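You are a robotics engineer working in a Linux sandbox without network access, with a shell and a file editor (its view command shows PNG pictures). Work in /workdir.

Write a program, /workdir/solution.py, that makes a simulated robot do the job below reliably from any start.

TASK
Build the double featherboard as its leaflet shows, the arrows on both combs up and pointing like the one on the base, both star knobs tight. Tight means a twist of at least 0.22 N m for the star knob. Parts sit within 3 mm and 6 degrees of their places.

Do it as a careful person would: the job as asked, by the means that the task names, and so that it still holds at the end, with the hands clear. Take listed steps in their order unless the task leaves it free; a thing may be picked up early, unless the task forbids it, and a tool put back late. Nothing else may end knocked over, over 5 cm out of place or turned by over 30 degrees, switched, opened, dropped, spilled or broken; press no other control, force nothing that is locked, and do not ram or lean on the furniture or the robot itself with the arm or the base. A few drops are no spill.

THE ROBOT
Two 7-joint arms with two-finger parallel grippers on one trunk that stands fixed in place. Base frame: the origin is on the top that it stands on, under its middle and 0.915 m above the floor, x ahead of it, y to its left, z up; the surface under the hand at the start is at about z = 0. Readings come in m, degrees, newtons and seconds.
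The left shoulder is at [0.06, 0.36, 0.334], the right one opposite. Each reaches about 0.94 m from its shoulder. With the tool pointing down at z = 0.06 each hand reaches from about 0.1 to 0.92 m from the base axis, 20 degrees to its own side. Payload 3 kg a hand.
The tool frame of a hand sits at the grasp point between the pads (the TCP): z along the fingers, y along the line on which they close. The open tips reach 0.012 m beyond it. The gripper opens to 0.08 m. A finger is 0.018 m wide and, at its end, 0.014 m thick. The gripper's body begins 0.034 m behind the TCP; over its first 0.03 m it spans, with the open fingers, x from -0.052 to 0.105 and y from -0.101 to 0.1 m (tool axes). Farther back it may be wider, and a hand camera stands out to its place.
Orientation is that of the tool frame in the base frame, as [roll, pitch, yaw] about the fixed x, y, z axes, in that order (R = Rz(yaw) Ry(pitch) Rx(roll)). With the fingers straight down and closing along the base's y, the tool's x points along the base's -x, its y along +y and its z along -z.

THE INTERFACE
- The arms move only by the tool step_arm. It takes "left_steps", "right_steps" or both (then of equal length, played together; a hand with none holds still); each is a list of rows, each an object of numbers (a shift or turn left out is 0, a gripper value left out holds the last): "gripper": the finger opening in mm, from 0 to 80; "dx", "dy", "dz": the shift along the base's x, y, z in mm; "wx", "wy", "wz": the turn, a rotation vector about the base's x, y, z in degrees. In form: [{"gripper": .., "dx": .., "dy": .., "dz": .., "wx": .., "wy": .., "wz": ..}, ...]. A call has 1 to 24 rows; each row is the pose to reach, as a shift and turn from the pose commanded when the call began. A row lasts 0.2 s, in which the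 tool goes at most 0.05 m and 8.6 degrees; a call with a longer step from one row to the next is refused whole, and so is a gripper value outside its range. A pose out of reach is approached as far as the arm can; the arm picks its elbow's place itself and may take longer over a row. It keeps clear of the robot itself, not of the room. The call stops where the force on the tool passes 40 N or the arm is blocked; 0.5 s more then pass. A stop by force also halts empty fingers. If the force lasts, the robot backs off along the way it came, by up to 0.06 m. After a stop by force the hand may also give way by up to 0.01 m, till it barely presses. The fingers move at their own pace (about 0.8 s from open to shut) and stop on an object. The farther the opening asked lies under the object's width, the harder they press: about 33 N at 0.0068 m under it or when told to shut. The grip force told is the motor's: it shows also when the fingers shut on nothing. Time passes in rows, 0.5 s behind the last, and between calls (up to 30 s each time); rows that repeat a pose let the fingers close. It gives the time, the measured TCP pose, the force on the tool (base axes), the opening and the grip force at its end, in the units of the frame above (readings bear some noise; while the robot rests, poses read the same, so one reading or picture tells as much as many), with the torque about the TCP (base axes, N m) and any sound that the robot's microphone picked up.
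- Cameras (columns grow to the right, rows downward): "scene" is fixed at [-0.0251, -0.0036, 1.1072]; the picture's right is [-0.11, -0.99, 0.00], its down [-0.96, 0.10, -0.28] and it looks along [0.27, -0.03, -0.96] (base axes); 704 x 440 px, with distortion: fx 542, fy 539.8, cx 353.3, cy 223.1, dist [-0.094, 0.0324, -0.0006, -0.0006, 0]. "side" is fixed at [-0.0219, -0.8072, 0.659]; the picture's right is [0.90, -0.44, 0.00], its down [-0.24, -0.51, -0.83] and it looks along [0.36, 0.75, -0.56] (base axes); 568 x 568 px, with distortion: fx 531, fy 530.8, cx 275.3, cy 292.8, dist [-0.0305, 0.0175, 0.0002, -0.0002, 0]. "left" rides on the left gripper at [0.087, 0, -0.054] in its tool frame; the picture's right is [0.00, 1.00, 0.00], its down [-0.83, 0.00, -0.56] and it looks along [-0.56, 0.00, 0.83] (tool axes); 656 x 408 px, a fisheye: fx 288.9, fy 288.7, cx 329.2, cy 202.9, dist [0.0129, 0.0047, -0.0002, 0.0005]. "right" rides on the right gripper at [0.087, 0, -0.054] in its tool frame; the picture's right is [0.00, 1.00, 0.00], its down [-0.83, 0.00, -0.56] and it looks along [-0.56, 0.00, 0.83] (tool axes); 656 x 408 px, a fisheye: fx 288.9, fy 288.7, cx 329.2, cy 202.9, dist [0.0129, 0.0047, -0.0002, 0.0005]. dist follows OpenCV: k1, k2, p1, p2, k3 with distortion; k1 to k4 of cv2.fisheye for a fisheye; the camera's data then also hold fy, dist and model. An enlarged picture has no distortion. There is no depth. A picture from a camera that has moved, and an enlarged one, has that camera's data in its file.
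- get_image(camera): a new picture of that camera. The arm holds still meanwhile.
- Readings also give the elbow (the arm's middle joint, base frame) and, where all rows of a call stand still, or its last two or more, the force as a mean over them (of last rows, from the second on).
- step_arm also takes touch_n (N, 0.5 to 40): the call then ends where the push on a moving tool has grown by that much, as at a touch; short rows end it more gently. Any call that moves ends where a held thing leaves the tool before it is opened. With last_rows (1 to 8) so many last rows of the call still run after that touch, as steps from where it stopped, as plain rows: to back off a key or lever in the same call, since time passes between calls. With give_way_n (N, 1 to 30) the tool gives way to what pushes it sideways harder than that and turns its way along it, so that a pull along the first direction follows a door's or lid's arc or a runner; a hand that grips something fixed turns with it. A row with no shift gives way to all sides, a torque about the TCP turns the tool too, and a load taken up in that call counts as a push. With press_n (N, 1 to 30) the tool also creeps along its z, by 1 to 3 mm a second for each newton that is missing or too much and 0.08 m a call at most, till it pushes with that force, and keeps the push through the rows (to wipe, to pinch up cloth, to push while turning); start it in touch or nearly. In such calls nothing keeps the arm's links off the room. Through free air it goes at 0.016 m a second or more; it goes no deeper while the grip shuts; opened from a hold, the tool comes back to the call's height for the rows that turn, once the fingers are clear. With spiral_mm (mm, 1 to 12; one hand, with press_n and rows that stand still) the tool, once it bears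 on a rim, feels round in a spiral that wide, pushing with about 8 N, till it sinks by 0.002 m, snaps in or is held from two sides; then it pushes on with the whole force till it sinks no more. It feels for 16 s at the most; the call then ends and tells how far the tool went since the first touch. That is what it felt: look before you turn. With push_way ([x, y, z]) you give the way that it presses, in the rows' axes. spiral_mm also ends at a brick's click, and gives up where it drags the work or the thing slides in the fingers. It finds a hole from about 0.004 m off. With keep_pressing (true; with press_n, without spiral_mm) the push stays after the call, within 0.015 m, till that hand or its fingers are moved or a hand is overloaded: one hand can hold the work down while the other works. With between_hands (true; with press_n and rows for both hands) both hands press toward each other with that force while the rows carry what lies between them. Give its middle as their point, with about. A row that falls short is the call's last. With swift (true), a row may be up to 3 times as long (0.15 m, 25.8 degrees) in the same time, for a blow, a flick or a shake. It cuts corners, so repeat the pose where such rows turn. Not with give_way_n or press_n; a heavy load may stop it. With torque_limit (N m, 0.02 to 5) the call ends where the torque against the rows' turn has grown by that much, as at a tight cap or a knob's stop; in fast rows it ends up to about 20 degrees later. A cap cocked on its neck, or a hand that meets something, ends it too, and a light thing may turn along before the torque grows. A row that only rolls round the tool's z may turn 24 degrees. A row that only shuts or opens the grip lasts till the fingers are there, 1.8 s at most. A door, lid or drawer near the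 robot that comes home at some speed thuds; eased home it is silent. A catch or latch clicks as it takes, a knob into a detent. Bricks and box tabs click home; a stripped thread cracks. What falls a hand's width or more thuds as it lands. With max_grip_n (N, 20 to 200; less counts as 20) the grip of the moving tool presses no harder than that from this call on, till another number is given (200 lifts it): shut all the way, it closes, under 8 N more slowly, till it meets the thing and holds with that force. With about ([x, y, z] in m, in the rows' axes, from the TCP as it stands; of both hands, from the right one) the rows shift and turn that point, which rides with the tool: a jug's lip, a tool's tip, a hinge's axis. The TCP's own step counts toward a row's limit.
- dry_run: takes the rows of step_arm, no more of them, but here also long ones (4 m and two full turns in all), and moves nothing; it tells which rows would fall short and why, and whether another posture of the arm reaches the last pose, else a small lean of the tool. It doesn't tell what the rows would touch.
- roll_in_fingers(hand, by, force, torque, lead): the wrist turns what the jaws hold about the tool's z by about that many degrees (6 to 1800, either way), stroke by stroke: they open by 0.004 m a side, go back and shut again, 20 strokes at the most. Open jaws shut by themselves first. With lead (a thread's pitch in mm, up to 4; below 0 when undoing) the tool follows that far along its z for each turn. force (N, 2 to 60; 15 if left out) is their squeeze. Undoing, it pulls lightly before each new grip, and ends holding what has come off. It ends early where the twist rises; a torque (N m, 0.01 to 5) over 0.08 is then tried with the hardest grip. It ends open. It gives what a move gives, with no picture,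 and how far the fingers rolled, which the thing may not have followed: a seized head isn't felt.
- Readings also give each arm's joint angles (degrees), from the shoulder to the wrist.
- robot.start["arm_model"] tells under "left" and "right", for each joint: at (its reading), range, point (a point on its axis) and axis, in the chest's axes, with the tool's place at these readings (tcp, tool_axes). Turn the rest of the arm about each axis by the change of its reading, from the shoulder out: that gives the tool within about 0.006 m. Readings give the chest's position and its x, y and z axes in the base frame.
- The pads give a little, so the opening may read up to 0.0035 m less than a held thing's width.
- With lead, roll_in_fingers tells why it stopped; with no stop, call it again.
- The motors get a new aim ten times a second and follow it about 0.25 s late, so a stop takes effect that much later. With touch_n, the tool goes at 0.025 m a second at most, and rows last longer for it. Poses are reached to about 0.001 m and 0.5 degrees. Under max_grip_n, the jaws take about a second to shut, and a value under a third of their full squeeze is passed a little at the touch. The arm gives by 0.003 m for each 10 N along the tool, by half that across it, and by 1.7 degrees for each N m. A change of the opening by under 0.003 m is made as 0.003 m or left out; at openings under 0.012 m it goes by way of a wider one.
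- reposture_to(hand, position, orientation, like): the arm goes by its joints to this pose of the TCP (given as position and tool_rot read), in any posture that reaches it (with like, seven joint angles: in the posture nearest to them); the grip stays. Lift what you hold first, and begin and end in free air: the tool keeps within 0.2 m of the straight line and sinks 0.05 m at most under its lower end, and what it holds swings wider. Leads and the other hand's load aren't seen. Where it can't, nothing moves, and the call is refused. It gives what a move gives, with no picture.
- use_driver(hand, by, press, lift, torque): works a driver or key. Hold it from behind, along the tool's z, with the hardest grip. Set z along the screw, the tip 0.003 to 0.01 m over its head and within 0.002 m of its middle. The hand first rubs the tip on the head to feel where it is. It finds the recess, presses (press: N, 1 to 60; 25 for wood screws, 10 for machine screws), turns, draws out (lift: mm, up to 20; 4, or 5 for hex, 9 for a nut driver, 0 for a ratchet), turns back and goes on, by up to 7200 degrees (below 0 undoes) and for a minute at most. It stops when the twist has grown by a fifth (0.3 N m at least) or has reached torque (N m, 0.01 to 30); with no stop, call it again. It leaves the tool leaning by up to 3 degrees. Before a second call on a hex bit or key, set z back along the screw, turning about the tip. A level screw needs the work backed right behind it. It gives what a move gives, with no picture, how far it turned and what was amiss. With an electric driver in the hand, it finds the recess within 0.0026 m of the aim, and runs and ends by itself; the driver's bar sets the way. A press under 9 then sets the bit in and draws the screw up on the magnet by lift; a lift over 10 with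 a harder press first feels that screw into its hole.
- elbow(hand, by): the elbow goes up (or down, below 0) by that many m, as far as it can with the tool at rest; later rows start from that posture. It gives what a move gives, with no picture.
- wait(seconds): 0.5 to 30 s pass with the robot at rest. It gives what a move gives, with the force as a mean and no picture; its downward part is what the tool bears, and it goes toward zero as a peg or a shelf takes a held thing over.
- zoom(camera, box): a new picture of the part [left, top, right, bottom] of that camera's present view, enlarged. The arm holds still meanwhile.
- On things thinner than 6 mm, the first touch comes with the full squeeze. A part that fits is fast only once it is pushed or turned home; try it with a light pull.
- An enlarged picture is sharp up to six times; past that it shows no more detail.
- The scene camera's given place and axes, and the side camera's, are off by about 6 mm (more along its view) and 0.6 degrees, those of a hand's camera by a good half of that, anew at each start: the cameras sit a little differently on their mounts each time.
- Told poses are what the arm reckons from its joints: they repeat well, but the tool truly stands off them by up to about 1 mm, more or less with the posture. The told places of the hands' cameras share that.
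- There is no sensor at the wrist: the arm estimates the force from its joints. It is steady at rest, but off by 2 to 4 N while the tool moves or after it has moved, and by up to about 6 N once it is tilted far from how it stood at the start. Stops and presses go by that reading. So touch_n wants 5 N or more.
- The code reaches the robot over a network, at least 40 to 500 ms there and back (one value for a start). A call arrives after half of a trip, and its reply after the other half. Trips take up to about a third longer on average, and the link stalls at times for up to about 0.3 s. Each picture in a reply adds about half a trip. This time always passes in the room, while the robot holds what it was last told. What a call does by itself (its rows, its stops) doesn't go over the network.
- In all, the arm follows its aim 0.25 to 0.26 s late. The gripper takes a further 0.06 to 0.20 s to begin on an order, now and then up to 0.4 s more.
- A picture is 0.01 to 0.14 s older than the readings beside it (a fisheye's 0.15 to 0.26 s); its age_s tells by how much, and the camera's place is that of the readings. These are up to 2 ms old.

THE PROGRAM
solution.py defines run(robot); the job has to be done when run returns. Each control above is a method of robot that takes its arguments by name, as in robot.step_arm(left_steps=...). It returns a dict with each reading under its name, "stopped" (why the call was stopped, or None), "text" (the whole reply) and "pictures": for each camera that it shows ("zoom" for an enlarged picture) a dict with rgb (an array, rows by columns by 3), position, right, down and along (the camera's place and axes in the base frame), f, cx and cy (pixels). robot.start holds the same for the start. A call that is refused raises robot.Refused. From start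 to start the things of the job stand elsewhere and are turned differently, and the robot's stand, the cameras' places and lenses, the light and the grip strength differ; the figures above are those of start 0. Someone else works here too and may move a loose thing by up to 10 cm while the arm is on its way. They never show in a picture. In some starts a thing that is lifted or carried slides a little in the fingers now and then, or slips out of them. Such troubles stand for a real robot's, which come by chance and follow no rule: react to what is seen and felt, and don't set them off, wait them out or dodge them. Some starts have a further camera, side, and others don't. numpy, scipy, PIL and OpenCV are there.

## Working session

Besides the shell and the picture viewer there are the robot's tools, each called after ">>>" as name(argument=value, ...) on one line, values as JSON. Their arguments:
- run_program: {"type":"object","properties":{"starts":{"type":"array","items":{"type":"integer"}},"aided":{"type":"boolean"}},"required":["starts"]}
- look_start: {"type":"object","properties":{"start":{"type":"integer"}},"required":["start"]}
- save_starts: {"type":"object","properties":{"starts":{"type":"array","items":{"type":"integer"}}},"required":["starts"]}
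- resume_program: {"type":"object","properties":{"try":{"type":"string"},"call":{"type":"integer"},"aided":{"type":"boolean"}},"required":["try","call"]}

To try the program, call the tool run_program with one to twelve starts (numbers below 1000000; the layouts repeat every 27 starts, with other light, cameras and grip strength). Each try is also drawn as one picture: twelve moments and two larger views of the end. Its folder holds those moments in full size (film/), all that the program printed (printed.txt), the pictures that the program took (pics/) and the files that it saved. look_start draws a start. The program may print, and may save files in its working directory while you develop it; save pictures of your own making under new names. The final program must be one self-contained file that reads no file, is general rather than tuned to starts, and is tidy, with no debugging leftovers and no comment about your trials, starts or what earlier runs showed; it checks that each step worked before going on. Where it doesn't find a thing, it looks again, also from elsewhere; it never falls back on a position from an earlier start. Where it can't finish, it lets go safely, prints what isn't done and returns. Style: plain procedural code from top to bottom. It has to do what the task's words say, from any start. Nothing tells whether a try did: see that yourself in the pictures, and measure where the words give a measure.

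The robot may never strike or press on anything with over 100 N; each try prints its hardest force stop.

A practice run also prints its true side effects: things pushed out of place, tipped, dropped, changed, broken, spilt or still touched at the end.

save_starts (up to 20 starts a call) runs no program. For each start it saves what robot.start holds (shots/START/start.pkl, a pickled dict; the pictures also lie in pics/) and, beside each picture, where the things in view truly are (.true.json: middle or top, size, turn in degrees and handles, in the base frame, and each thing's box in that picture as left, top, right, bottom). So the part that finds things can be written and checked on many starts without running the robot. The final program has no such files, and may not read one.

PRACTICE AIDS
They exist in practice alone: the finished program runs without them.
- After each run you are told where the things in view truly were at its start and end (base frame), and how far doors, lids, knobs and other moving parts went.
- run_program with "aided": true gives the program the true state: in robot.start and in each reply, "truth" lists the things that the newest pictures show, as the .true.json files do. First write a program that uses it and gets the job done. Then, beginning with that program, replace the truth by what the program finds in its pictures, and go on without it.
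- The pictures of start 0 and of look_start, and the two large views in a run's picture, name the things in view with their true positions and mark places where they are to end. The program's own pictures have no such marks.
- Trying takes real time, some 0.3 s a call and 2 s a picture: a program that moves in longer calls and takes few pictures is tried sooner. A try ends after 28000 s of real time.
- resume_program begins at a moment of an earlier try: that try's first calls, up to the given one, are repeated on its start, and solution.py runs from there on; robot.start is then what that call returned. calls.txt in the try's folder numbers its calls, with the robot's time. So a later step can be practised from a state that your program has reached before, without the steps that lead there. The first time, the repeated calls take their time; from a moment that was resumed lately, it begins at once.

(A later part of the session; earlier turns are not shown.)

```bash
cd /workdir; cat src/b_arm.py
```

```text
# ---------------------------------------------------------------- the arms

SHOULDER = {"left": np.array([0.06, 0.36, 0.334]), "right": np.array([0.06, -0.36, 0.334])}
MIRROR = {"left": -1.0, "right": 1.0}
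JOINT_LOW = np.array([-164.0, -99, -164, 6, -164, -33, -209])
JOINT_HIGH = np.array([164.0, 99, 164, 174, 164, 179, 119])
JOINT_WEIGHT = np.array([1.0, 1.0, 0.8, 1.0, 0.7, 0.7, 0.3])
UPPER_ARM = np.array([0.0825, 0, 0.316])
FOREARM = np.array([-0.0825, 0, 0.384])
WRIST = np.array([-0.088, 0, 0.207])
FINGERTIP, WIDEST = 0.012, 0.08

# Balls that cover the links: frame, x, y, z, radius. The first six stay near the shoulder.
LINK_BALLS = np.array(
    [[0, 0, y, 0, 0.07] for y in (-0.065, 0.065)]
    + [[1, 0, 0, z, 0.07] for z in (0.06, 0.13, 0.2)] + [[1, 0.03, 0, 0.26, 0.075]]
    + [[2, 0, y, 0, 0.068] for y in (-0.055, 0.055)]
    + [[2, -0.05, 0, 0.05, 0.08], [2, -0.0825, 0, 0.11, 0.07], [2, -0.0825, 0, 0.17, 0.07]]
    + [[3, 0, y, z, 0.055] for y in (-0.06, 0.06) for z in (-0.15, -0.075, 0)]
    + [[4, 0, 0, 0, 0.06], [4, -0.045, 0, 0, 0.06], [4, -0.088, 0, -0.025, 0.058], [4, -0.088, 0, 0.03, 0.058]])
PALM = np.array([[0, 0, -0.125, 0.048]])


def hand_balls(opening):
    """Balls that cover the gripper, in the tool frame: x, y, z, radius."""
    balls = [[0, 0, -0.125, 0.048], [0.05, 0, -0.085, 0.012], [-0.041, 0, -0.072, 0.017]]
    balls += [[0.092, y, -0.066, 0.017] for y in (-0.007, 0.007)]
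    balls += [[x, y, -0.05, 0.005] for x in (-0.048, -0.035) for y in (-0.012, 0, 0.012)]
    balls += [[x, y, -0.125, 0.024] for x in (-0.02, 0.02) for y in (-0.068, 0.068)]
    balls += [[0, y, z, r] for y in (-0.072, -0.036, 0, 0.036, 0.072) for z, r in ((-0.085, 0.03), (-0.06, 0.027))]
    balls += [[x, y, -0.043, 0.009] for x in (-0.011, 0.011) for y in np.linspace(-0.092, 0.092, 11)]
    for side in (-1, 1):
        balls += [[x, side * (opening / 2 + y), z, 0.003] for x in (-0.006, 0.006)
                  for y in (0.003, 0.011) for z in (-0.003, FINGERTIP - 0.003)]
        balls += [[0, side * (opening / 2 + 0.013), -0.012, 0.009], [0, side * (opening / 2 + 0.018), -0.026, 0.011]]
    return np.array(balls)


def about_z(a):
    c, s, o = np.cos(a), np.sin(a), np.zeros_like(a)
    return np.stack([c, -s, o, s, c, o, o, o, o + 1], -1).reshape(-1, 3, 3)


def about_y(a):
    c, s, o = np.cos(a), np.sin(a), np.zeros_like(a)
    return np.stack([c, o, s, o, o + 1, o, -s, o, c], -1).reshape(-1, 3, 3)


def link_frames(hand, postures):
    """Origins and axes of shoulder, upper arm, elbow, forearm, wrist and tool for each posture."""
    q, m = np.radians(np.atleast_2d(postures)), MIRROR[hand]
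    R0 = about_z(m * q[:, 0])
    R1 = R0 @ about_y(q[:, 1]) @ about_z(m * q[:, 2])
    R2 = R1 @ about_y(q[:, 3])
    R3 = R2 @ about_z(m * q[:, 4])
    R4 = R3 @ about_y(q[:, 5])
    R5 = R4 @ about_z(m * q[:, 6])
    shoulder = np.tile(SHOULDER[hand], (len(q), 1))
    elbow = shoulder + R1 @ UPPER_ARM
    wrist = elbow + R2 @ FOREARM
    return (np.stack([shoulder, shoulder, elbow, wrist, wrist, wrist + R4 @ WRIST], 1),
            np.stack([R0, R1, R2, R3, R4, R5], 1))


def tool_at(hand, posture):
    origins, axes = link_frames(hand, posture)
    return pose(origins[0, 5], axes[0, 5])


def postures_for(hand, T, margin=3.0, step=1.5):
    """All postures that put the tool at T, solved in closed form for each angle of the last joint."""
    m = MIRROR[hand]
    q7 = np.radians(np.arange(JOINT_LOW[6], JOINT_HIGH[6], step))
    R4 = T[:3, :3] @ about_z(-m * q7)
    reach = T[:3, 3] - R4 @ WRIST - SHOULDER[hand]
    a, b = np.linalg.norm(UPPER_ARM), np.linalg.norm(FOREARM)
    bend = ((reach ** 2).sum(1) - a * a - b * b) / (2 * a * b)
    q4 = np.arccos(np.clip(bend, -1, 1)) + np.arcsin(UPPER_ARM[0] / a) - np.arcsin(FOREARM[0] / b)
    in_forearm = about_y(-q4) @ UPPER_ARM + FOREARM
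    in_wrist = np.einsum("nji,nj->ni", R4, reach)
    sine = -in_wrist[:, 1] / in_forearm[:, 0]
    ok = (np.abs(bend) < 0.97) & (np.abs(sine) < 1)
    q7, q4, in_forearm, in_wrist, sine, R4 = (v[ok] for v in (q7, q4, in_forearm, in_wrist, sine, R4))
    found = []
    for q5 in (np.arcsin(sine), np.pi - np.arcsin(sine)):
        q6 = np.arctan2(np.cos(q5) * in_forearm[:, 0], in_forearm[:, 2]) - np.arctan2(in_wrist[:, 0], in_wrist[:, 2])
        R1 = R4 @ about_y(-q6) @ about_z(-q5) @ about_y(-q4)
        for s in (1, -1):
            q1 = np.arctan2(s * R1[:, 1, 2], s * R1[:, 0, 2])
            q2 = s * np.arccos(np.clip(R1[:, 2, 2], -1, 1))
            q3 = np.arctan2(s * R1[:, 2, 1], -s * R1[:, 2, 0])
            found.append(np.stack([m * q1, q2, m * q3, q4, m * q5, q6, q7], 1))
    middle = (JOINT_LOW + JOINT_HIGH) / 2
    q = (np.degrees(np.concatenate(found)) - middle + 180) % 360 - 180 + middle
    return q[((q > JOINT_LOW + margin) & (q < JOINT_HIGH - margin)).all(1)]


def arm_balls(hand, postures, tool_balls):
    """Centres (posture, ball, xyz) and radii of the balls on the links, then of those on the tool."""
    origins, axes = link_frames(hand, postures)
    balls = np.vstack([LINK_BALLS, np.c_[np.full(len(tool_balls), 5), tool_balls]])
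    frame = balls[:, 0].astype(int)
    return origins[:, frame] + np.einsum("nbij,bj->nbi", axes[:, frame], balls[:, 1:4]), balls[:, 4]


def other(hand):
    return HANDS[1 - HANDS.index(hand)]


def column_gap(hand, points):
    """Distance from points to the space round an arm's column that the robot does not go into."""
    aside = np.linalg.norm(points[..., :2] - SHOULDER[hand][:2], axis=-1)
    radius = np.interp(points[..., 2], [0.14, 0.25], [0.104, 0.112])
    return np.hypot(aside, np.maximum(points[..., 2] - 0.35, 0)) - radius


def ball_gaps(centres, their_centres, their_radii):
    """For each centre, its distance to the nearest of those balls."""
    square = (centres ** 2).sum(-1)[..., None] + (their_centres ** 2).sum(-1) - 2 * centres @ their_centres.T
    return (np.sqrt(np.maximum(square, 0)) - their_radii).min(-1)


def arm_cover(hand, posture):
    """Centres and radii of the balls that cover an arm in that posture, with its hand as it is."""
    centres, radii = arm_balls(hand, posture, tool_cover(hand))
    return centres[0], radii


def arm_clearance(hand, postures, tool_balls, blocks, other_arm=None):
    """For each posture, the room that its links and that its tool have, as two arrays."""
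    centres, radii = arm_balls(hand, postures, tool_balls)
    gap = np.minimum(distance_to_blocks(centres, blocks), column_gap(other(hand), centres))
    n = len(LINK_BALLS)
    gap[:, 11:] = np.minimum(gap[:, 11:], column_gap(hand, centres[:, 11:]))
    if other_arm is not None:
        gap = np.minimum(gap, ball_gaps(centres, *other_arm) - 0.025)
    own = np.linalg.norm(centres[:, n:, None] - centres[:, None, :6], axis=-1) - radii[:6]
    gap[:, n:] = np.minimum(gap[:, n:], own.min(-1))
    gap -= radii
    return gap[:, :n].min(1), gap[:, n:].min(1)


def tool_clearance(poses, tool_balls, blocks):
    """For each pose, the room that the tool has there."""
    centres = np.array([apply(T, tool_balls[:, :3]) for T in poses])
    gap = np.minimum(distance_to_blocks(centres, blocks), np.minimum(*(column_gap(hand, centres) for hand in HANDS)))
    return (gap - tool_balls[:, 3]).min(1)


def posture_cost(hand, postures):
    """Low for easy postures: the elbow high, the wrist unflipped, the joints far from their limits."""
    slack = np.minimum(postures - JOINT_LOW, JOINT_HIGH - postures)
    elbow = link_frames(hand, postures)[0][:, 2]
    return (4 * np.maximum(0, 15 - slack).sum(1) + 600 * np.maximum(0, 0.58 - elbow[:, 2])
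            + 0.25 * np.abs(postures[:, [0, 2, 4]]).sum(1))


def joint_distance(a, b):
    return np.linalg.norm((a - b) * JOINT_WEIGHT, axis=-1)


def best_posture(hand, stations, blocks, near, other_arm=None):
    """The easiest posture at the first pose from which the arm can go on through the further ones.

    Returns its cost and the posture, or None if there is none.
    """
    chain = [postures_for(hand, stations[0])]
    for T in stations[1:]:
        further = postures_for(hand, T, margin=2.0)
        if not len(further) or not len(chain[0]):
            return None
        jumps = joint_distance(chain[-1][:, None], further[None])
        chain.append(further[jumps.argmin(1)])
        chain = [q[jumps.min(1) < 40] for q in chain]
    if not len(chain[0]):
        return None
    change = joint_distance(chain[0], near)
    cost = np.mean([posture_cost(hand, q) for q in chain], 0)
    cost += 2.0 * change - 70 if is_close(tool_at(hand, near), stations[0]) else 0.4 * change
    order = np.argsort(cost)
    for batch in (order[:24:4], order[24::8]):
        if len(batch):
            links, wrist = arm_clearance(hand, np.concatenate([q[batch] for q in chain]), PALM, blocks, other_arm)
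            room = np.minimum(links, wrist + 0.01).reshape(len(chain), -1).min(0)
            total = np.where(room > 0.012, cost[batch] + 2000 * np.maximum(0, 0.04 - room), np.inf)
            if np.isfinite(total.min()):
                return total.min(), chain[0][batch[total.argmin()]]
    return None


# ---------------------------------------------------------------- moving

def command(name, **arguments):
    """Calls the robot and checks that the hands still have what they held. Returns why it stopped early, or None."""
    try:
        now.reply = getattr(now.robot, name)(**arguments)
    except now.robot.Refused as refusal:
        raise Refusal(f"{name} was refused: {refusal}")
    now.is_still = name == "wait"
    if now.reply['time_s'] > 3000: raise SystemExit('too long')  #DBG
    if now.reply['stopped'] and 'as much as was asked' not in now.reply['stopped']: dbg('STOP', name, now.reply['stopped'][:150])  #DBG
    for hand, grip in now.held.items():
        if grip and opening(hand) < grip.width - 0.007:
            now.held[hand], now.spot = None, apply(tool(hand) @ grip.T, SHAPES[grip.kind].middle)
            raise Trouble(f"a {grip.kind} slipped out of the {hand} hand")
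    return now.reply["stopped"]


def play(hand, rows, **options):
    """Plays rows with one hand. Returns why they stopped early, or None."""
    return command("step_arm", **{hand + "_steps": rows}, **options)


def settle():
    """Lets the arms come to rest: they creep on after a move, and a picture is older than the readings beside it."""
    if not now.is_still:
        was = [tool(hand) for hand in HANDS]  #DBG
        command("wait", seconds=0.5)
        now.crept = getattr(now, 'crept', []) + [max((round(1000 * float(np.linalg.norm(tool(hand)[:3, 3] - T[:3, 3])), 1), round(float(turn_between(tool(hand), T)), 1)) for hand, T in zip(HANDS, was))]  #DBG


def joints(hand):
    return np.array(now.reply[hand + "_joint angles"], float)


def tool(hand):
    axes = Rotation.from_euler("xyz", now.reply[hand + "_tool_rot"], degrees=True).as_matrix()
    return pose(now.reply[hand + "_position"], axes)


def opening(hand):
    return now.reply[hand + "_opening"]


def twist(hand):
    return now.reply[hand + "_torque"][2]


def cover_with(grip):
    cover = SHAPES[grip.kind].balls
    return np.vstack([hand_balls(grip.width), np.c_[apply(grip.T, cover[:, :3]), cover[:, 3]]])


def tool_cover(hand):
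    """Balls that cover the gripper and what it holds."""
    return cover_with(now.held[hand]) if now.held[hand] else hand_balls(opening(hand))


def leg_is_free(hand, a, b, balls, blocks, other_arm, ends):
    """Whether the straight way between two postures is clear; near the ends it may be as tight as there."""
    way = np.linspace(a, b, int(joint_distance(a, b) / 2.5) + 3)
    links, tool_gap = arm_clearance(hand, way, balls, blocks, other_arm)
    tcp = link_frames(hand, way)[0][:, 5]
    need_links, need_tool = np.full(len(way), 0.015), np.full(len(way), 0.025)
    for posture, link_room, tool_room in ends:
        away = joint_distance(way, posture)
        need_links = np.minimum(need_links, link_room - 0.003 + 0.0002 * away)
        need_tool = np.minimum(need_tool, tool_room - 0.002 + 0.0004 * away)
    return (links > need_links).all() and (tool_gap > need_tool).all() and tcp[:, 2].max() < 0.62


def raised(hand, posture, by):
    options = postures_for(hand, shifted(tool_at(hand, posture), by))
    return options[[joint_distance(options, posture).argmin()]] if len(options) else np.empty((0, 7))


def plan_way(hand, goal):
    """Postures that lead from the present one to the goal, found by growing a tree from each end."""
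    start, around = joints(hand), (tool_cover(hand), obstacles(), arm_cover(other(hand), joints(other(hand))))
    ends = [(q, *(gap[0] for gap in arm_clearance(hand, q, *around))) for q in (start, goal)]
    if min(ends[1][1:]) < 0.002:
        raise Trouble(f"the {hand} arm has no room where it is to go")

    def free(a, b):
        return leg_is_free(hand, a, b, *around, ends)

    if free(start, goal):
        return [goal]
    trees = [[[start]], [[goal]]]
    tries = [(side, q) for lift in (0.05, 0.1, 0.18) for side, end in enumerate((start, goal))
             for q in raised(hand, end, lift * UP)]
    for k in range(400):
        spread = (12 + k / 8) / JOINT_WEIGHT ** 0.5
        q = start + (goal - start) * now.random.random() + now.random.normal(size=7) * spread
        tries.append((k % 2, np.clip(q, JOINT_LOW + 5, JOINT_HIGH - 5)))
    for side, q in tries:
        if min(gap[0] for gap in arm_clearance(hand, q, *around)) < 0.015:
            continue
        branch = min(trees[side], key=lambda way: joint_distance(way[-1], q))
        if not free(branch[-1], q):
            continue
        trees[side].append(branch + [q])
        for meeting in sorted(trees[1 - side], key=lambda way: joint_distance(way[-1], q))[:3]:
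            if free(q, meeting[-1]):
                way = (branch + [q] + meeting[::-1])[::1 - 2 * side]
                short = [0]
                while short[-1] < len(way) - 1:
                    i = short[-1]
                    short.append(next(j for j in range(len(way) - 1, i, -1) if j == i + 1 or free(way[i], way[j])))
                return [way[i] for i in short[1:]]
    raise Trouble(f"the {hand} arm finds no clear way")


def split_leg(hand, a, b):
    """Cuts a leg into pieces in which the tool stays near the straight line and hardly sinks."""
    tcp = link_frames(hand, np.linspace(a, b, 11))[0][:, 5]
    stray = np.linalg.norm(tcp - np.linspace(tcp[0], tcp[-1], 11), axis=1).max()
    sink = min(tcp[0, 2], tcp[-1, 2]) - tcp[:, 2].min()
    if stray < 0.1 and sink < 0.025:
        return [b]
    return split_leg(hand, a, (a + b) / 2) + split_leg(hand, (a + b) / 2, b)


def reposture(hand, posture):
    """Goes by the joints to a posture; a way that the robot refuses as a whole is taken in halves."""
    T, start = tool_at(hand, posture), joints(hand)
    angles = Rotation.from_matrix(T[:3, :3]).as_euler("xyz", degrees=True)
    try:
        stopped = command("reposture_to", hand=hand, position=T[:3, 3].tolist(), orientation=angles.tolist(),
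                          like=posture.tolist())
    except Refusal:
        dbg('refused', hand, start, posture, 'other', joints(other(hand)))  #DBG
        if joint_distance(start, posture) < 12:
            raise
        reposture(hand, (start + posture) / 2)
        reposture(hand, posture)
    else:
        if stopped:
            raise Trouble(stopped)


def follow_way(hand, posture):
    if joint_distance(joints(hand), posture) > 1:
        for goal in plan_way(hand, posture):
            for q in split_leg(hand, joints(hand), goal):
                reposture(hand, q)


def arms_gap(hand, way, other_posture):
    """How near an arm that goes through these postures comes to the other one."""
    centres, radii = arm_balls(hand, way, tool_cover(hand))
    return (ball_gaps(centres, *arm_cover(other(hand), other_posture)) - radii).min()


def park(hand, others_way=None):
    """Puts the hand high up on its own side, as clear as can be of the postures that the other arm is to go through."""
    blocks, side, options = obstacles(), -MIRROR[hand], []
    other_arm = arm_cover(other(hand), joints(other(hand)))
    way = joints(other(hand)) if others_way is None else others_way
    for z, y, x in itertools.product((0.36, 0.5), (0.42, 0.54, 0.66, 0.33), (0.42, 0.33)):
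        T = pose([x, side * y, z], tool_axes(side * 60 * (y > 0.6)))
        has_room = tool_clearance([T], tool_cover(hand), blocks)[0] > 0.03
        found = has_room and best_posture(hand, [T], blocks, joints(hand), other_arm)
        if found:
            options.append((arms_gap(other(hand), way, found[1]), found[1]))
            if options[-1][0] > 0.08:
                break
    if options:
        follow_way(hand, best_of(options)[1])


def travel(hand, posture):
    """Takes the arm through free air to a posture; the other arm makes room if it holds nothing."""
    way = np.linspace(joints(hand), posture, 12)
    if not now.held[other(hand)] and arms_gap(hand, way, joints(other(hand))) < 0.07:
        park(other(hand), way)
    follow_way(hand, posture)


def slide(hand, T, stride=0.02, rest=0, **options):
    """Moves the tool to T on a straight line. Returns why it stopped early, or None."""
    while True:
        here = tool(hand)
        shift = T[:3, 3] - here[:3, 3]
        spin = Rotation.from_matrix(T[:3, :3] @ here[:3, :3].T).as_rotvec(degrees=True)
        count = int(max(np.linalg.norm(shift) / stride, np.linalg.norm(spin) / 6)) + 1
        steps = [np.r_[1000 * shift, spin] * min(1.0, k / count) for k in range(1, count + rest + 1)][:24]
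        rows = [dict(zip(("dx", "dy", "dz", "wx", "wy", "wz"), step.tolist())) for step in steps]
        stopped = play(hand, rows, **options)
        to_go = apart(tool(hand)[:3, 3], T[:3, 3])
        if stopped or count <= 24 and to_go < 0.005:
            return stopped
        if to_go > max(0.005, np.linalg.norm(shift) - 0.003):
            return "the arm fell short"


def glide(hand, T, **options):
    """Moves the tool to T on a straight line on which nothing should stop it."""
    stopped = slide(hand, T, **options)
    if stopped:
        raise Trouble(stopped)


def roll(hand, degrees):
    """Turns a hand that points down about its own axis, anticlockwise as seen from above."""
    count = int(abs(degrees) / 20) + 1
    stopped = play(hand, [{"wz": float(degrees * k / count)} for k in range(1, count + 1)])
    if stopped:
        raise Trouble(stopped)


def set_grip(hand, width, force=200):
    if width == 0 or abs(min(width, WIDEST) - opening(hand)) > 0.002:
        play(hand, [{"gripper": 1000 * float(min(width, WIDEST))}], max_grip_n=force)
```

```bash
cd /workdir; cat src/d_see.py; cat src/a_zdbg.py
```

```text
# ---------------------------------------------------------------- pictures

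def camera_pose(picture):
    """Where the camera truly is: the told place, mended by what is known of its mount."""
    u, _, vt = np.linalg.svd(np.array([picture["right"], picture["down"], picture["along"]], float).T)
    return pose(picture["position"], u @ vt) @ now.mount[picture["camera"]]


def through_lens(picture, points):
    """Pixels of points given in the camera's frame."""
    x, y, z = np.moveaxis(points, -1, 0)
    if picture.get("model") == "fisheye":
        k, r = picture["dist"], np.hypot(x, y) + 1e-12
        t = np.arctan2(r, z)
        scale = t * (1 + k[0] * t ** 2 + k[1] * t ** 4 + k[2] * t ** 6 + k[3] * t ** 8) / r
        a, b = x * scale, y * scale
    else:
        a, b = x / np.maximum(z, 1e-6), y / np.maximum(z, 1e-6)
        if "dist" in picture:
            k1, k2, p1, p2, k3 = picture["dist"]
            r2 = np.minimum(a * a + b * b, 2.0)
            scale = 1 + k1 * r2 + k2 * r2 ** 2 + k3 * r2 ** 3
            a, b = (a * scale + 2 * p1 * a * b + p2 * (r2 + 2 * a * a),
                    b * scale + 2 * p2 * a * b + p1 * (r2 + 2 * b * b))
    return np.stack([picture["f"] * a + picture["cx"], picture.get("fy", picture["f"]) * b + picture["cy"]], -1)


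def pixels(picture, points):
    return through_lens(picture, apply(inverse(camera_pose(picture)), points))


def sample(image, uv):
    uv = uv.astype(np.float32)
    return cv2.remap(image, uv[..., 0], uv[..., 1], cv2.INTER_LINEAR, borderMode=cv2.BORDER_REPLICATE)


def in_picture(picture, uv, border=3):
    height, width = picture["rgb"].shape[:2]
    inside = ((uv > border) & (uv < np.array([width, height]) - border - 1)).all(-1)
    if picture.get("model") == "fisheye":
        inside &= np.hypot(uv[..., 0] - picture["cx"], uv[..., 1] - picture["cy"]) < 1.08 * picture["f"]
    return inside


def make_view(picture, centre, reach, grain, level=False):
    """What lies within reach of centre, redrawn as by a plain camera with pixels of that grain (m) there.

    That camera is aimed at centre; for a level view it looks straight down, so that the scale is the same all over.
    """
    C = camera_pose(picture)
    z = -UP if level else unit(centre - C[:3, 3])
    x = unit(np.cross(-np.eye(3)[0] if level else C[:3, 1], z))
    aim = np.array([x, np.cross(z, x), z]).T
    target, half = (centre - C[:3, 3]) @ aim / grain, int(reach / grain)
    across = np.arange(-half, half + 1.0)
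    rays = np.stack(np.broadcast_arrays(across[None], across[:, None], 0.0), -1) + target
    uv = through_lens(picture, rays @ aim.T @ C[:3, :3])
    stretch = np.linalg.norm(uv[half, half + 1] - uv[half, half])
    image = cv2.GaussianBlur(picture["rgb"].astype(np.float32), (0, 0), max(0.6, 0.8 * stretch))
    image, valid = sample(image, uv), in_picture(picture, uv)
    dx, dy = (cv2.Sobel(image, -1, *d, scale=1 / 8) for d in ((1, 0), (0, 1)))
    energy = (dx * dx + dy * dy).sum(-1)
    noise = np.sqrt(np.percentile(energy[valid], 40)) + 0.05 if valid.any() else 1.0
    field = np.stack([(dx * dx - dy * dy).sum(-1), 2 * (dx * dy).sum(-1)], -1) / (energy + (4 * noise) ** 2)[..., None]
    field = (field * valid[..., None]).astype(np.float32)
    return Record(picture=picture, T=pose(C[:3, 3], aim), f=target[2], origin=half - target[:2], half=half,
                  grain=grain, image=image, valid=valid, free=valid.copy(), noise=noise,
                  soft=cv2.GaussianBlur(field, (0, 0), 0.8))


def view_pixels(view, points):
    inside = apply(inverse(view.T), points)
    return view.f * inside[..., :2] / inside[..., 2:] + view.origin


def view_rays(view, uv):
    return np.concatenate([uv - view.origin, np.full_like(uv[..., :1], view.f)], -1) @ view.T[:3, :3].T


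def on_plane(view, uv, point, normal=UP):
    """Where the rays of these pixels meet the plane through that point."""
    rays = view_rays(view, np.asarray(uv, float))
    return view.T[:3, 3] + rays * ((point - view.T[:3, 3]) @ normal) / (rays @ normal)[..., None]


# ---------------------------------------------------------------- fitting shapes to pictures

def behind_blocks(points, eye, blocks, grow):
    """Which points have a block between themselves and the eye."""
    if not len(blocks):
        return np.zeros(len(points), bool)
    T, half = (np.array(column) for column in zip(*blocks))
    start, half = (points - T[:, None, :3, 3]) @ T[:, :3, :3], half[:, None] + grow
    way = (eye - points) @ T[:, :3, :3] + 1e-12
    near, far = (-half - start) / way, (half - start) / way
    enter, leave = np.minimum(near, far).max(-1), np.maximum(near, far).min(-1)
    return ((enter < leave) & (leave > 0) & (enter < 1)).any(0)


def behind_shape(points, eye, kind, T, grow):
    """Which points are hidden by a part at pose T."""
    form = SHAPES[kind]
    points, eye = apply(inverse(T), points), apply(inverse(T), eye)
    hidden = behind_blocks(points, eye, form.slabs, grow)
    way = eye - points + 1e-12
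    for y, radius, lobes, z0, z1 in form.rounds:
        ends = np.sort((np.array([z0 - grow, z1 + grow]) - points[:, 2:]) / way[:, 2:], 1)
        nearest = -((points[:, :2] - [0, y]) * way[:, :2]).sum(1) / (way[:, :2] ** 2).sum(1)
        span = (radius + lobes) / np.linalg.norm(way[:, :2], axis=1)
        enter = np.maximum(np.maximum(ends[:, 0], 0), nearest - span)
        leave = np.minimum(ends[:, 1], nearest + span)
        on_way = points[:, None, :2] - [0, y] + np.linspace(enter, leave, 9).T[..., None] * way[:, None, :2]
        rim = radius + grow + lobes * np.cos(6 * np.arctan2(on_way[..., 1], on_way[..., 0]))
        hidden |= (enter < leave) & (np.linalg.norm(on_way, axis=-1) < rim).any(1)
    return hidden


def in_view(view, uv):
    at = np.clip(uv.round().astype(int), 0, 2 * view.half)
    return (np.abs(uv - view.half) < view.half - 3).all(1) & view.valid[at[:, 1], at[:, 0]]


def uncovered(view, points, kind, T, others):
    """Which of these points on a part are hidden neither by the hands nor by other parts."""
    eye = view.T[:3, 3]
    clear = ~behind_blocks(points, eye, in_the_way(view.picture["hiders"], eye, T, kind), 0.0)
    for thing in others:
        if in_the_way(blocks_of([thing]), eye, T, kind):
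            clear &= ~behind_shape(points, eye, thing.kind, thing.T, -0.0002)
    return clear


def visible_edges(view, kind, T, others=()):
    """The edge points of a part that this view shows: places, pixels, normals in the picture, the share not hidden."""
    edges, eye = SHAPES[kind].edges, view.T[:3, 3]
    towards = apply(inverse(T), eye) - edges[:, :3]
    front_1, front_2 = (towards * edges[:, 6:9]).sum(1) > 0, (towards * edges[:, 9:12]).sum(1) > 0
    rows = np.flatnonzero((front_1 != front_2) | (front_1 & (edges[:, 12] > 0)))
    points = apply(T, edges[rows, :3])
    uv = view_pixels(view, points)
    along = view_pixels(view, points + 1e-4 * edges[rows, 3:6] @ T[:3, :3].T) - uv
    shown = in_view(view, uv) & (np.linalg.norm(along, axis=1) > 0.3e-4 / view.grain)
    shown = np.flatnonzero(shown & ~behind_shape(points, eye, kind, T, -0.0004))
    shown = shown[np.unique(uv[shown].round().astype(int) // 3 @ [1, 9999], return_index=True)[1]]
    for part in riders(kind, T):
        shown = shown[~behind_shape(points[shown], eye, part.kind, part.T, 0.0005)]
    whole, shown = len(shown), shown[uncovered(view, points[shown], kind, T, others)]
    return points[shown], uv[shown], unit(along[shown][:, ::-1] * [1, -1]), len(shown) / max(whole, 1)


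def in_the_way(blocks, eye, T, kind):
    """Those of the blocks that may stand between the eye and a part."""
    middle = middle_of(kind, T)
    return blocks if behind_blocks(middle[None], eye, blocks, SHAPES[kind].radius)[0] else []


def doubled(normals):
    return np.c_[normals[:, 0] ** 2 - normals[:, 1] ** 2, 2 * normals[:, 0] * normals[:, 1]]


def edge_offsets(view, kind, T, search, others=()):
    """For each visible edge point: its place, the way across it, how far off the picture's edge is, a weight."""
    points, uv, normals, share = visible_edges(view, kind, T, others)
    if len(points) < 6:
        return np.zeros((0, 3)), np.zeros((0, 3)), np.zeros(0), np.zeros(0), 0.0
    steps = np.arange(-search - 2, search + 2.1, 0.5)
    lines = uv[:, None] + steps[None, :, None] * normals[:, None]
    beside = (normals[:, ::-1] * [1, -1])[:, None]
    strips = [sample(view.image, lines + k * beside) for k in (-1.5, 0, 1.5)]
    profile = sum(strips) / 3
    across = np.linalg.norm(profile[:, 2:] - profile[:, :-2], axis=-1)
    lengthwise = np.linalg.norm(strips[2] - strips[0], axis=-1)[:, 1:-1] / 3
    steps = steps[1:-1]
    peak = (across[:, 1:-1] >= across[:, :-2]) & (across[:, 1:-1] > across[:, 2:])
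    clutter = 9 * lengthwise ** 2 + (3 * view.noise) ** 2 + (0.012 * profile[:, 1:-1, 1]) ** 2
    quality = across ** 2 / (across ** 2 + clutter)
    merit = (quality * across ** 0.3 * np.exp(-(steps / search) ** 2))[:, 1:-1] * peak
    i, k = np.arange(len(points)), merit.argmax(1) + 1
    before, top, after = across[i, k - 1], across[i, k], across[i, k + 1]
    offset = steps[k] + 0.25 * np.clip((after - before) / np.maximum(2 * top - before - after, 1e-6), -1, 1)
    depth = (points - view.T[:3, 3]) @ view.T[:3, 2]
    way = np.c_[normals, -((uv - view.origin) * normals).sum(1) / view.f] @ view.T[:3, :3].T
    return points, way, offset * depth / view.f, quality[i, k] * peak.any(1), share


def support(view, kind, T, others=()):
    """How well the picture bears out a part's edges, from 0 to 1, going by the direction in which it does so least."""
    points, ways, offsets, weights, share = edge_offsets(view, kind, T, 2.0, others)
    if len(offsets) < 20:
        return 0.0
    compass, borne = view.T[:3, :2] @ circle(1, 12).T, weights * np.exp(-(offsets / (1.3 * view.grain)) ** 2)
    directions = unit(ways @ compass) ** 2
    least = (borne @ directions / directions.sum(0)).min()
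    if kind == "spacer":
        # Any corner in the picture bears out half of its boxy outline, so each half has to do its share.
        halves = (points - points.mean(0)) @ compass > 0
        least = min(least, 1.4 * (borne @ halves / halves.sum(0)).min())
    return least * min(1.0, share / 0.35, len(offsets) / (70 if kind in LARGE else 20))


def refine(view, kind, start, slack, frame=np.eye(3), searches=(8, 5, 4, 3, 2, 2), others=()):
    """Moves a part's pose till its edges lie on the picture's edges, which it seeks so many pixels wide.

    slack says how far it may stray from the start: three shifts (mm), three turns (degrees), in the frame's axes.
    """
    T, stiffness = start, np.diag(np.r_[np.array(slack[:3]) / 1000, np.radians(slack[3:])] ** -2.0)
    for search in searches:
        middle = middle_of(kind, T)
        strayed = np.r_[(middle - middle_of(kind, start)) @ frame,
                        Rotation.from_matrix(T[:3, :3] @ start[:3, :3].T).as_rotvec() @ frame]
        points, way, offsets, weights, _ = edge_offsets(view, kind, T, search, others)
        weights = weights / (1 + (offsets / (0.35 * search * view.grain)) ** 2) ** 2 / (2 * view.grain) ** 2
        J = np.c_[way @ frame, np.cross(points - middle, way) @ frame]
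        pull = J.T @ (weights * offsets) - stiffness @ strayed
        step = np.linalg.solve(stiffness + J.T @ (J * weights[:, None]), pull)
        T = pose(middle) @ nudge(np.r_[frame @ step[:3], frame @ step[3:]]) @ pose(-middle) @ T
    return T


def middle_of(kind, T):
    return apply(T, SHAPES[kind].middle)


def slide_match(view, kind, T, within, others=(), normal=UP, landmarks=()):
    """Slides a part's outline over the view, together with those of the landmarks that are fitted on it.

    Returns the best match and the pose, moved in a plane, that gives it.
    """
    _, uv, normals, share = visible_edges(view, kind, T, others)
    if len(uv) < 15 or share < 0.2:
        return 0.0, T
    for part in landmarks:
        _, more_uv, more_normals, _ = visible_edges(view, part.kind, T @ part.T, others)
        uv, normals = np.vstack([uv, more_uv]), np.vstack([normals, more_normals])
    span = int(within / view.grain)
    at = uv.round().astype(int)
    low = at.min(0)
    stencil = np.zeros((*(at.max(0) - low + 1)[::-1], 2), np.float32)
    np.add.at(stencil, (at[:, 1] - low[1], at[:, 0] - low[0]), doubled(normals) / len(uv))
    corner = np.maximum(low - span, 0)
    region = view.soft[corner[1]:low[1] + stencil.shape[0] + span, corner[0]:low[0] + stencil.shape[1] + span]
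    _, best, _, where = cv2.minMaxLoc(cv2.matchTemplate(region, stencil, cv2.TM_CCORR))
    middle = middle_of(kind, T)
    found = on_plane(view, view_pixels(view, middle) + corner + where - low, middle, normal)
    return best * min(1.0, share / 0.5), shifted(T, found - middle)

import sys, time, pickle  #DBG
np.set_printoptions(precision=4, suppress=True, linewidth=200)  #DBG
import builtins  #DBG
def log(*a):  #DBG
    with open('log.txt', 'a') as f: builtins.print(*a, file=f)  #DBG
def print(*a, **k): log(*a); builtins.print(*a, **k)  #DBG
def dbg(*a):  #DBG
    log(f"[{now.reply['time_s']:.0f}]", *[np.round(x, 4 if np.abs(x).max() < 0.7 and x.size == 3 and False else (1 if np.abs(x).max() > 0.7 else 4)) if isinstance(x, np.ndarray) else x for x in a])  #DBG
def draw(view, items, name):  #DBG
    now.drawn = getattr(now, 'drawn', 0) + 1  #DBG
    im = np.clip(255 * (view.image / np.percentile(view.image, 99.5)) ** 0.8, 0, 255).astype(np.uint8)[:, :, ::-1].copy()  #DBG
    for kind, T, others in items:  #DBG
        for u in visible_edges(view, kind, T, others)[1]: cv2.circle(im, tuple(u.round().astype(int)), 1, (0, 0, 255), -1)  #DBG
    cv2.imwrite(f"v{now.drawn:03d}_{now.reply['time_s']:.0f}_{name}.jpg", im)  #DBG
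    pickle.dump(dict(picture=view.picture, items=items, mount=now.mount, board=now.board, things=now.things, fitted=now.fitted, held=now.held, colour=now.board_colour, reply={k: v for k, v in now.reply.items() if k != 'pictures'}, centre=on_plane(view, [view.half, view.half], middle_of(items[0][0], items[0][1]), view.T[:3, 2]), reach=view.half * view.grain, grain=view.grain), open(f"v{now.drawn:03d}_{now.reply['time_s']:.0f}_{name}.pkl", 'wb'))  #DBG
```

```bash
cd /workdir; cat exp/drops.py; grep -n "now.fitted\[" src/j_fit.py; cat build.py; cat story.sh; awk '$2>640 && $2<1000' runs/052_start239/calls.txt | awk '{printf "%s:%s:%s ", $1,$2,substr($4,1,4)}'
```

```text
_thread = thread_on_stud
_run = run
_centre = centre_comb
def thread_on_stud(hand, place, plan):
    todo = now.drops.get(place.name)
    if todo:
        dx, dy = todo.pop(0)
        grip = now.held[hand]
        seat = tool_for(grip, place, yaw_of(hand))
        at = shifted(seat, (STUD_TOP + 0.022 - (THREAD_START if grip.kind == "knob" else place.spot[2])) * UP + [dx, dy, 0])
        glide(hand, at)
        dbg('DROP', place.name, dx, dy)
        now.spot = apply(tool(hand) @ grip.T, SHAPES[grip.kind].middle)
        release(hand, 0.016)
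        raise Trouble("dropped on purpose")
    return _thread(hand, place, plan)
def centre_comb(hand, place, lift):
    if place is UPPER_COMB and lift and now.misplace:
        place = Record(spot=np.array([0.0019, 0, 0]))
    return _centre(hand, place, lift)
def run(robot):
    r = np.random.default_rng(int(abs(robot.start['left_position'][0] * 1e4 + robot.start['right_position'][1] * 1e5)))
    pick = lambda lo, hi: [(round(r.uniform(lo, hi), 3), round(r.uniform(-0.02, 0.02), 3))]
    now.drops = {r.choice(["lower comb", "upper comb"]): pick(-0.02, 0.07), r.choice(["first spacer", "second spacer"]): pick(-0.03, 0.03),
                 r.choice(["first washer", "second washer"]): pick(-0.03, 0.03), r.choice(["first knob", "second knob"]): pick(-0.03, 0.03)}
    now.misplace = False
    print(now.drops, now.misplace)
    _run(robot)
63:        now.fitted[place.name] = Record(kind=kind, spot=place.spot, T=pose(place.spot) if kind in RINGS else T)
230:    T, idle, wrung = base_pose() @ now.fitted[place.name].T, [0.0], 0
264:    is_down = now.fitted[place.name].T[2, 3] < place.spot[2] + 0.002
277:        take_knob(hand, base_pose() @ now.fitted[place.name].T, windup(hand) - 150, force=200)
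293:        now.fitted[UPPER_COMB.name] = comb
import glob,sys
def build(extra='',out='/workdir/solution.py',final=False):
    s=''.join(open(f).read() for f in sorted(glob.glob('/workdir/src/[a-y]_*.py')))
    if final: s=''.join(l for l in s.splitlines(True) if '#DBG' not in l)
    s=s.rstrip('\n')+'\n'
    open(out,'w').write(s+('\n\n'+extra if extra else ''))
if __name__=='__main__':
    if sys.argv[1:]==['final']: build(final=True)
    else: build(open(sys.argv[1]).read() if len(sys.argv)>1 else '')
    build('','/workdir/core.py')
grep -E 'DROP|^At |shove|put down|inspect.*True|Stopping|watch|STOP.*(force|left the|block)|SPIRAL|plan |grasp.*False|Looking|While|centre|^\{' $(ls $1/log.txt $1/printed.txt 2>/dev/null | head -1) | cut -c1-${2:-170}
335:643.2:zoom 336:649.4:zoom 337:656.0:repo 338:657.2:wait 339:657.4:get_ 340:657.8:zoom 341:658.4:zoom 342:659.2:zoom 343:660.7:zoom 344:661.2:zoom 345:664.1:repo 346:665.4:wait 347:665.5:zoom 348:666.3:zoom 349:666.7:zoom 350:667.2:zoom 351:675.5:repo 352:678.2:repo 353:679.4:wait 354:679.6:get_ 355:680.0:zoom 356:682.7:zoom 357:684.9:zoom 358:687.4:zoom 359:697.2:repo 360:698.5:wait 361:698.6:zoom 362:702.5:step 363:703.4:step 364:704.7:step 365:706.0:wait 366:708.6:step 367:710.0:step 368:711.1:step 369:712.5:step 370:713.6:step 371:714.9:step 372:717.3:repo 373:718.8:step 374:720.0:wait 375:720.2:get_ 376:720.6:zoom 377:721.2:zoom 378:723.4:zoom 379:725.3:zoom 380:726.3:zoom 381:728.7:repo 382:729.9:wait 383:730.1:zoom 384:730.6:zoom 385:731.0:zoom 386:731.4:zoom 387:741.4:repo 388:743.7:repo 389:744.9:wait 390:745.1:get_ 391:745.4:zoom 392:746.0:zoom 393:746.5:zoom 394:748.9:zoom 395:750.5:zoom 396:753.0:zoom 397:758.9:zoom 398:766.6:repo 399:768.0:repo 400:769.2:wait 401:769.4:get_ 402:769.8:zoom 403:771.0:zoom 404:773.5:zoom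 405:776.9:zoom 406:781.7:repo 407:782.9:wait 408:783.1:get_ 409:783.4:zoom 410:784.0:zoom 411:785.2:zoom 412:787.7:zoom 413:790.2:zoom 414:792.6:repo 415:795.3:repo 416:797.3:repo 417:798.5:wait 418:798.7:zoom 419:802.0:repo 420:803.2:wait 421:803.4:zoom 422:803.9:zoom 423:804.3:zoom 424:804.8:zoom 425:814.5:repo 426:816.0:repo 427:817.2:wait 428:817.4:get_ 429:817.8:zoom 430:818.4:zoom 431:819.1:zoom 432:820.7:zoom 433:823.0:repo 434:825.2:repo 435:826.4:wait 436:826.5:get_ 437:826.9:zoom 438:831.8:zoom 439:833.6:zoom 440:835.4:zoom 441:838.0:repo 442:840.0:repo 443:841.2:wait 444:841.4:get_ 445:841.8:zoom 446:842.3:zoom 447:842.8:zoom 448:844.2:zoom 449:850.0:zoom 450:853.0:repo 451:854.2:wait 452:854.4:zoom 453:854.9:zoom 454:855.3:zoom 455:855.8:zoom 456:865.0:repo 457:866.3:wait 458:866.5:get_ 459:866.8:zoom 460:870.1:zoom 461:871.8:zoom 462:874.0:zoom 463:882.6:repo 464:885.2:repo 465:886.4:wait 466:886.6:get_ 467:887.0:zoom 468:887.8:zoom 469:892.0:zoom 470:892.5:zoom 471:899.3:zoom 472:907.5:zoom 473:914.8:repo 474:916.0:wait 475:916.2:get_ 476:916.5:zoom 477:917.4:zoom 478:918.3:zoom 479:919.9:zoom 480:920.3:zoom 481:923.3:repo 482:924.5:wait 483:924.7:zoom 484:925.4:zoom 485:925.8:zoom 486:926.3:zoom 487:936.1:repo 488:937.3:wait 489:937.5:zoom 490:941.2:repo 491:943.9:repo 492:945.1:wait 493:945.3:get_ 494:945.7:zoom 495:948.0:zoom 496:950.3:zoom 497:952.5:zoom 498:961.2:repo 499:963.0:repo 500:965.5:repo 501:966.8:wait 502:967.0:zoom 503:969.8:step 504:970.7:step 505:972.0:step 506:973.2:wait 507:975.9:step 508:977.0:step 509:978.1:step 510:980.6:step 511:981.7:repo 512:983.1:repo 513:984.4:step 514:986.2:repo 515:988.6:repo 516:990.2:repo 517:991.4:wait 518:991.6:get_ 519:992.0:zoom 520:992.6:zoom 521:995.7:zoom 522:997.9:zoom 523:998.9:zoom 
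```

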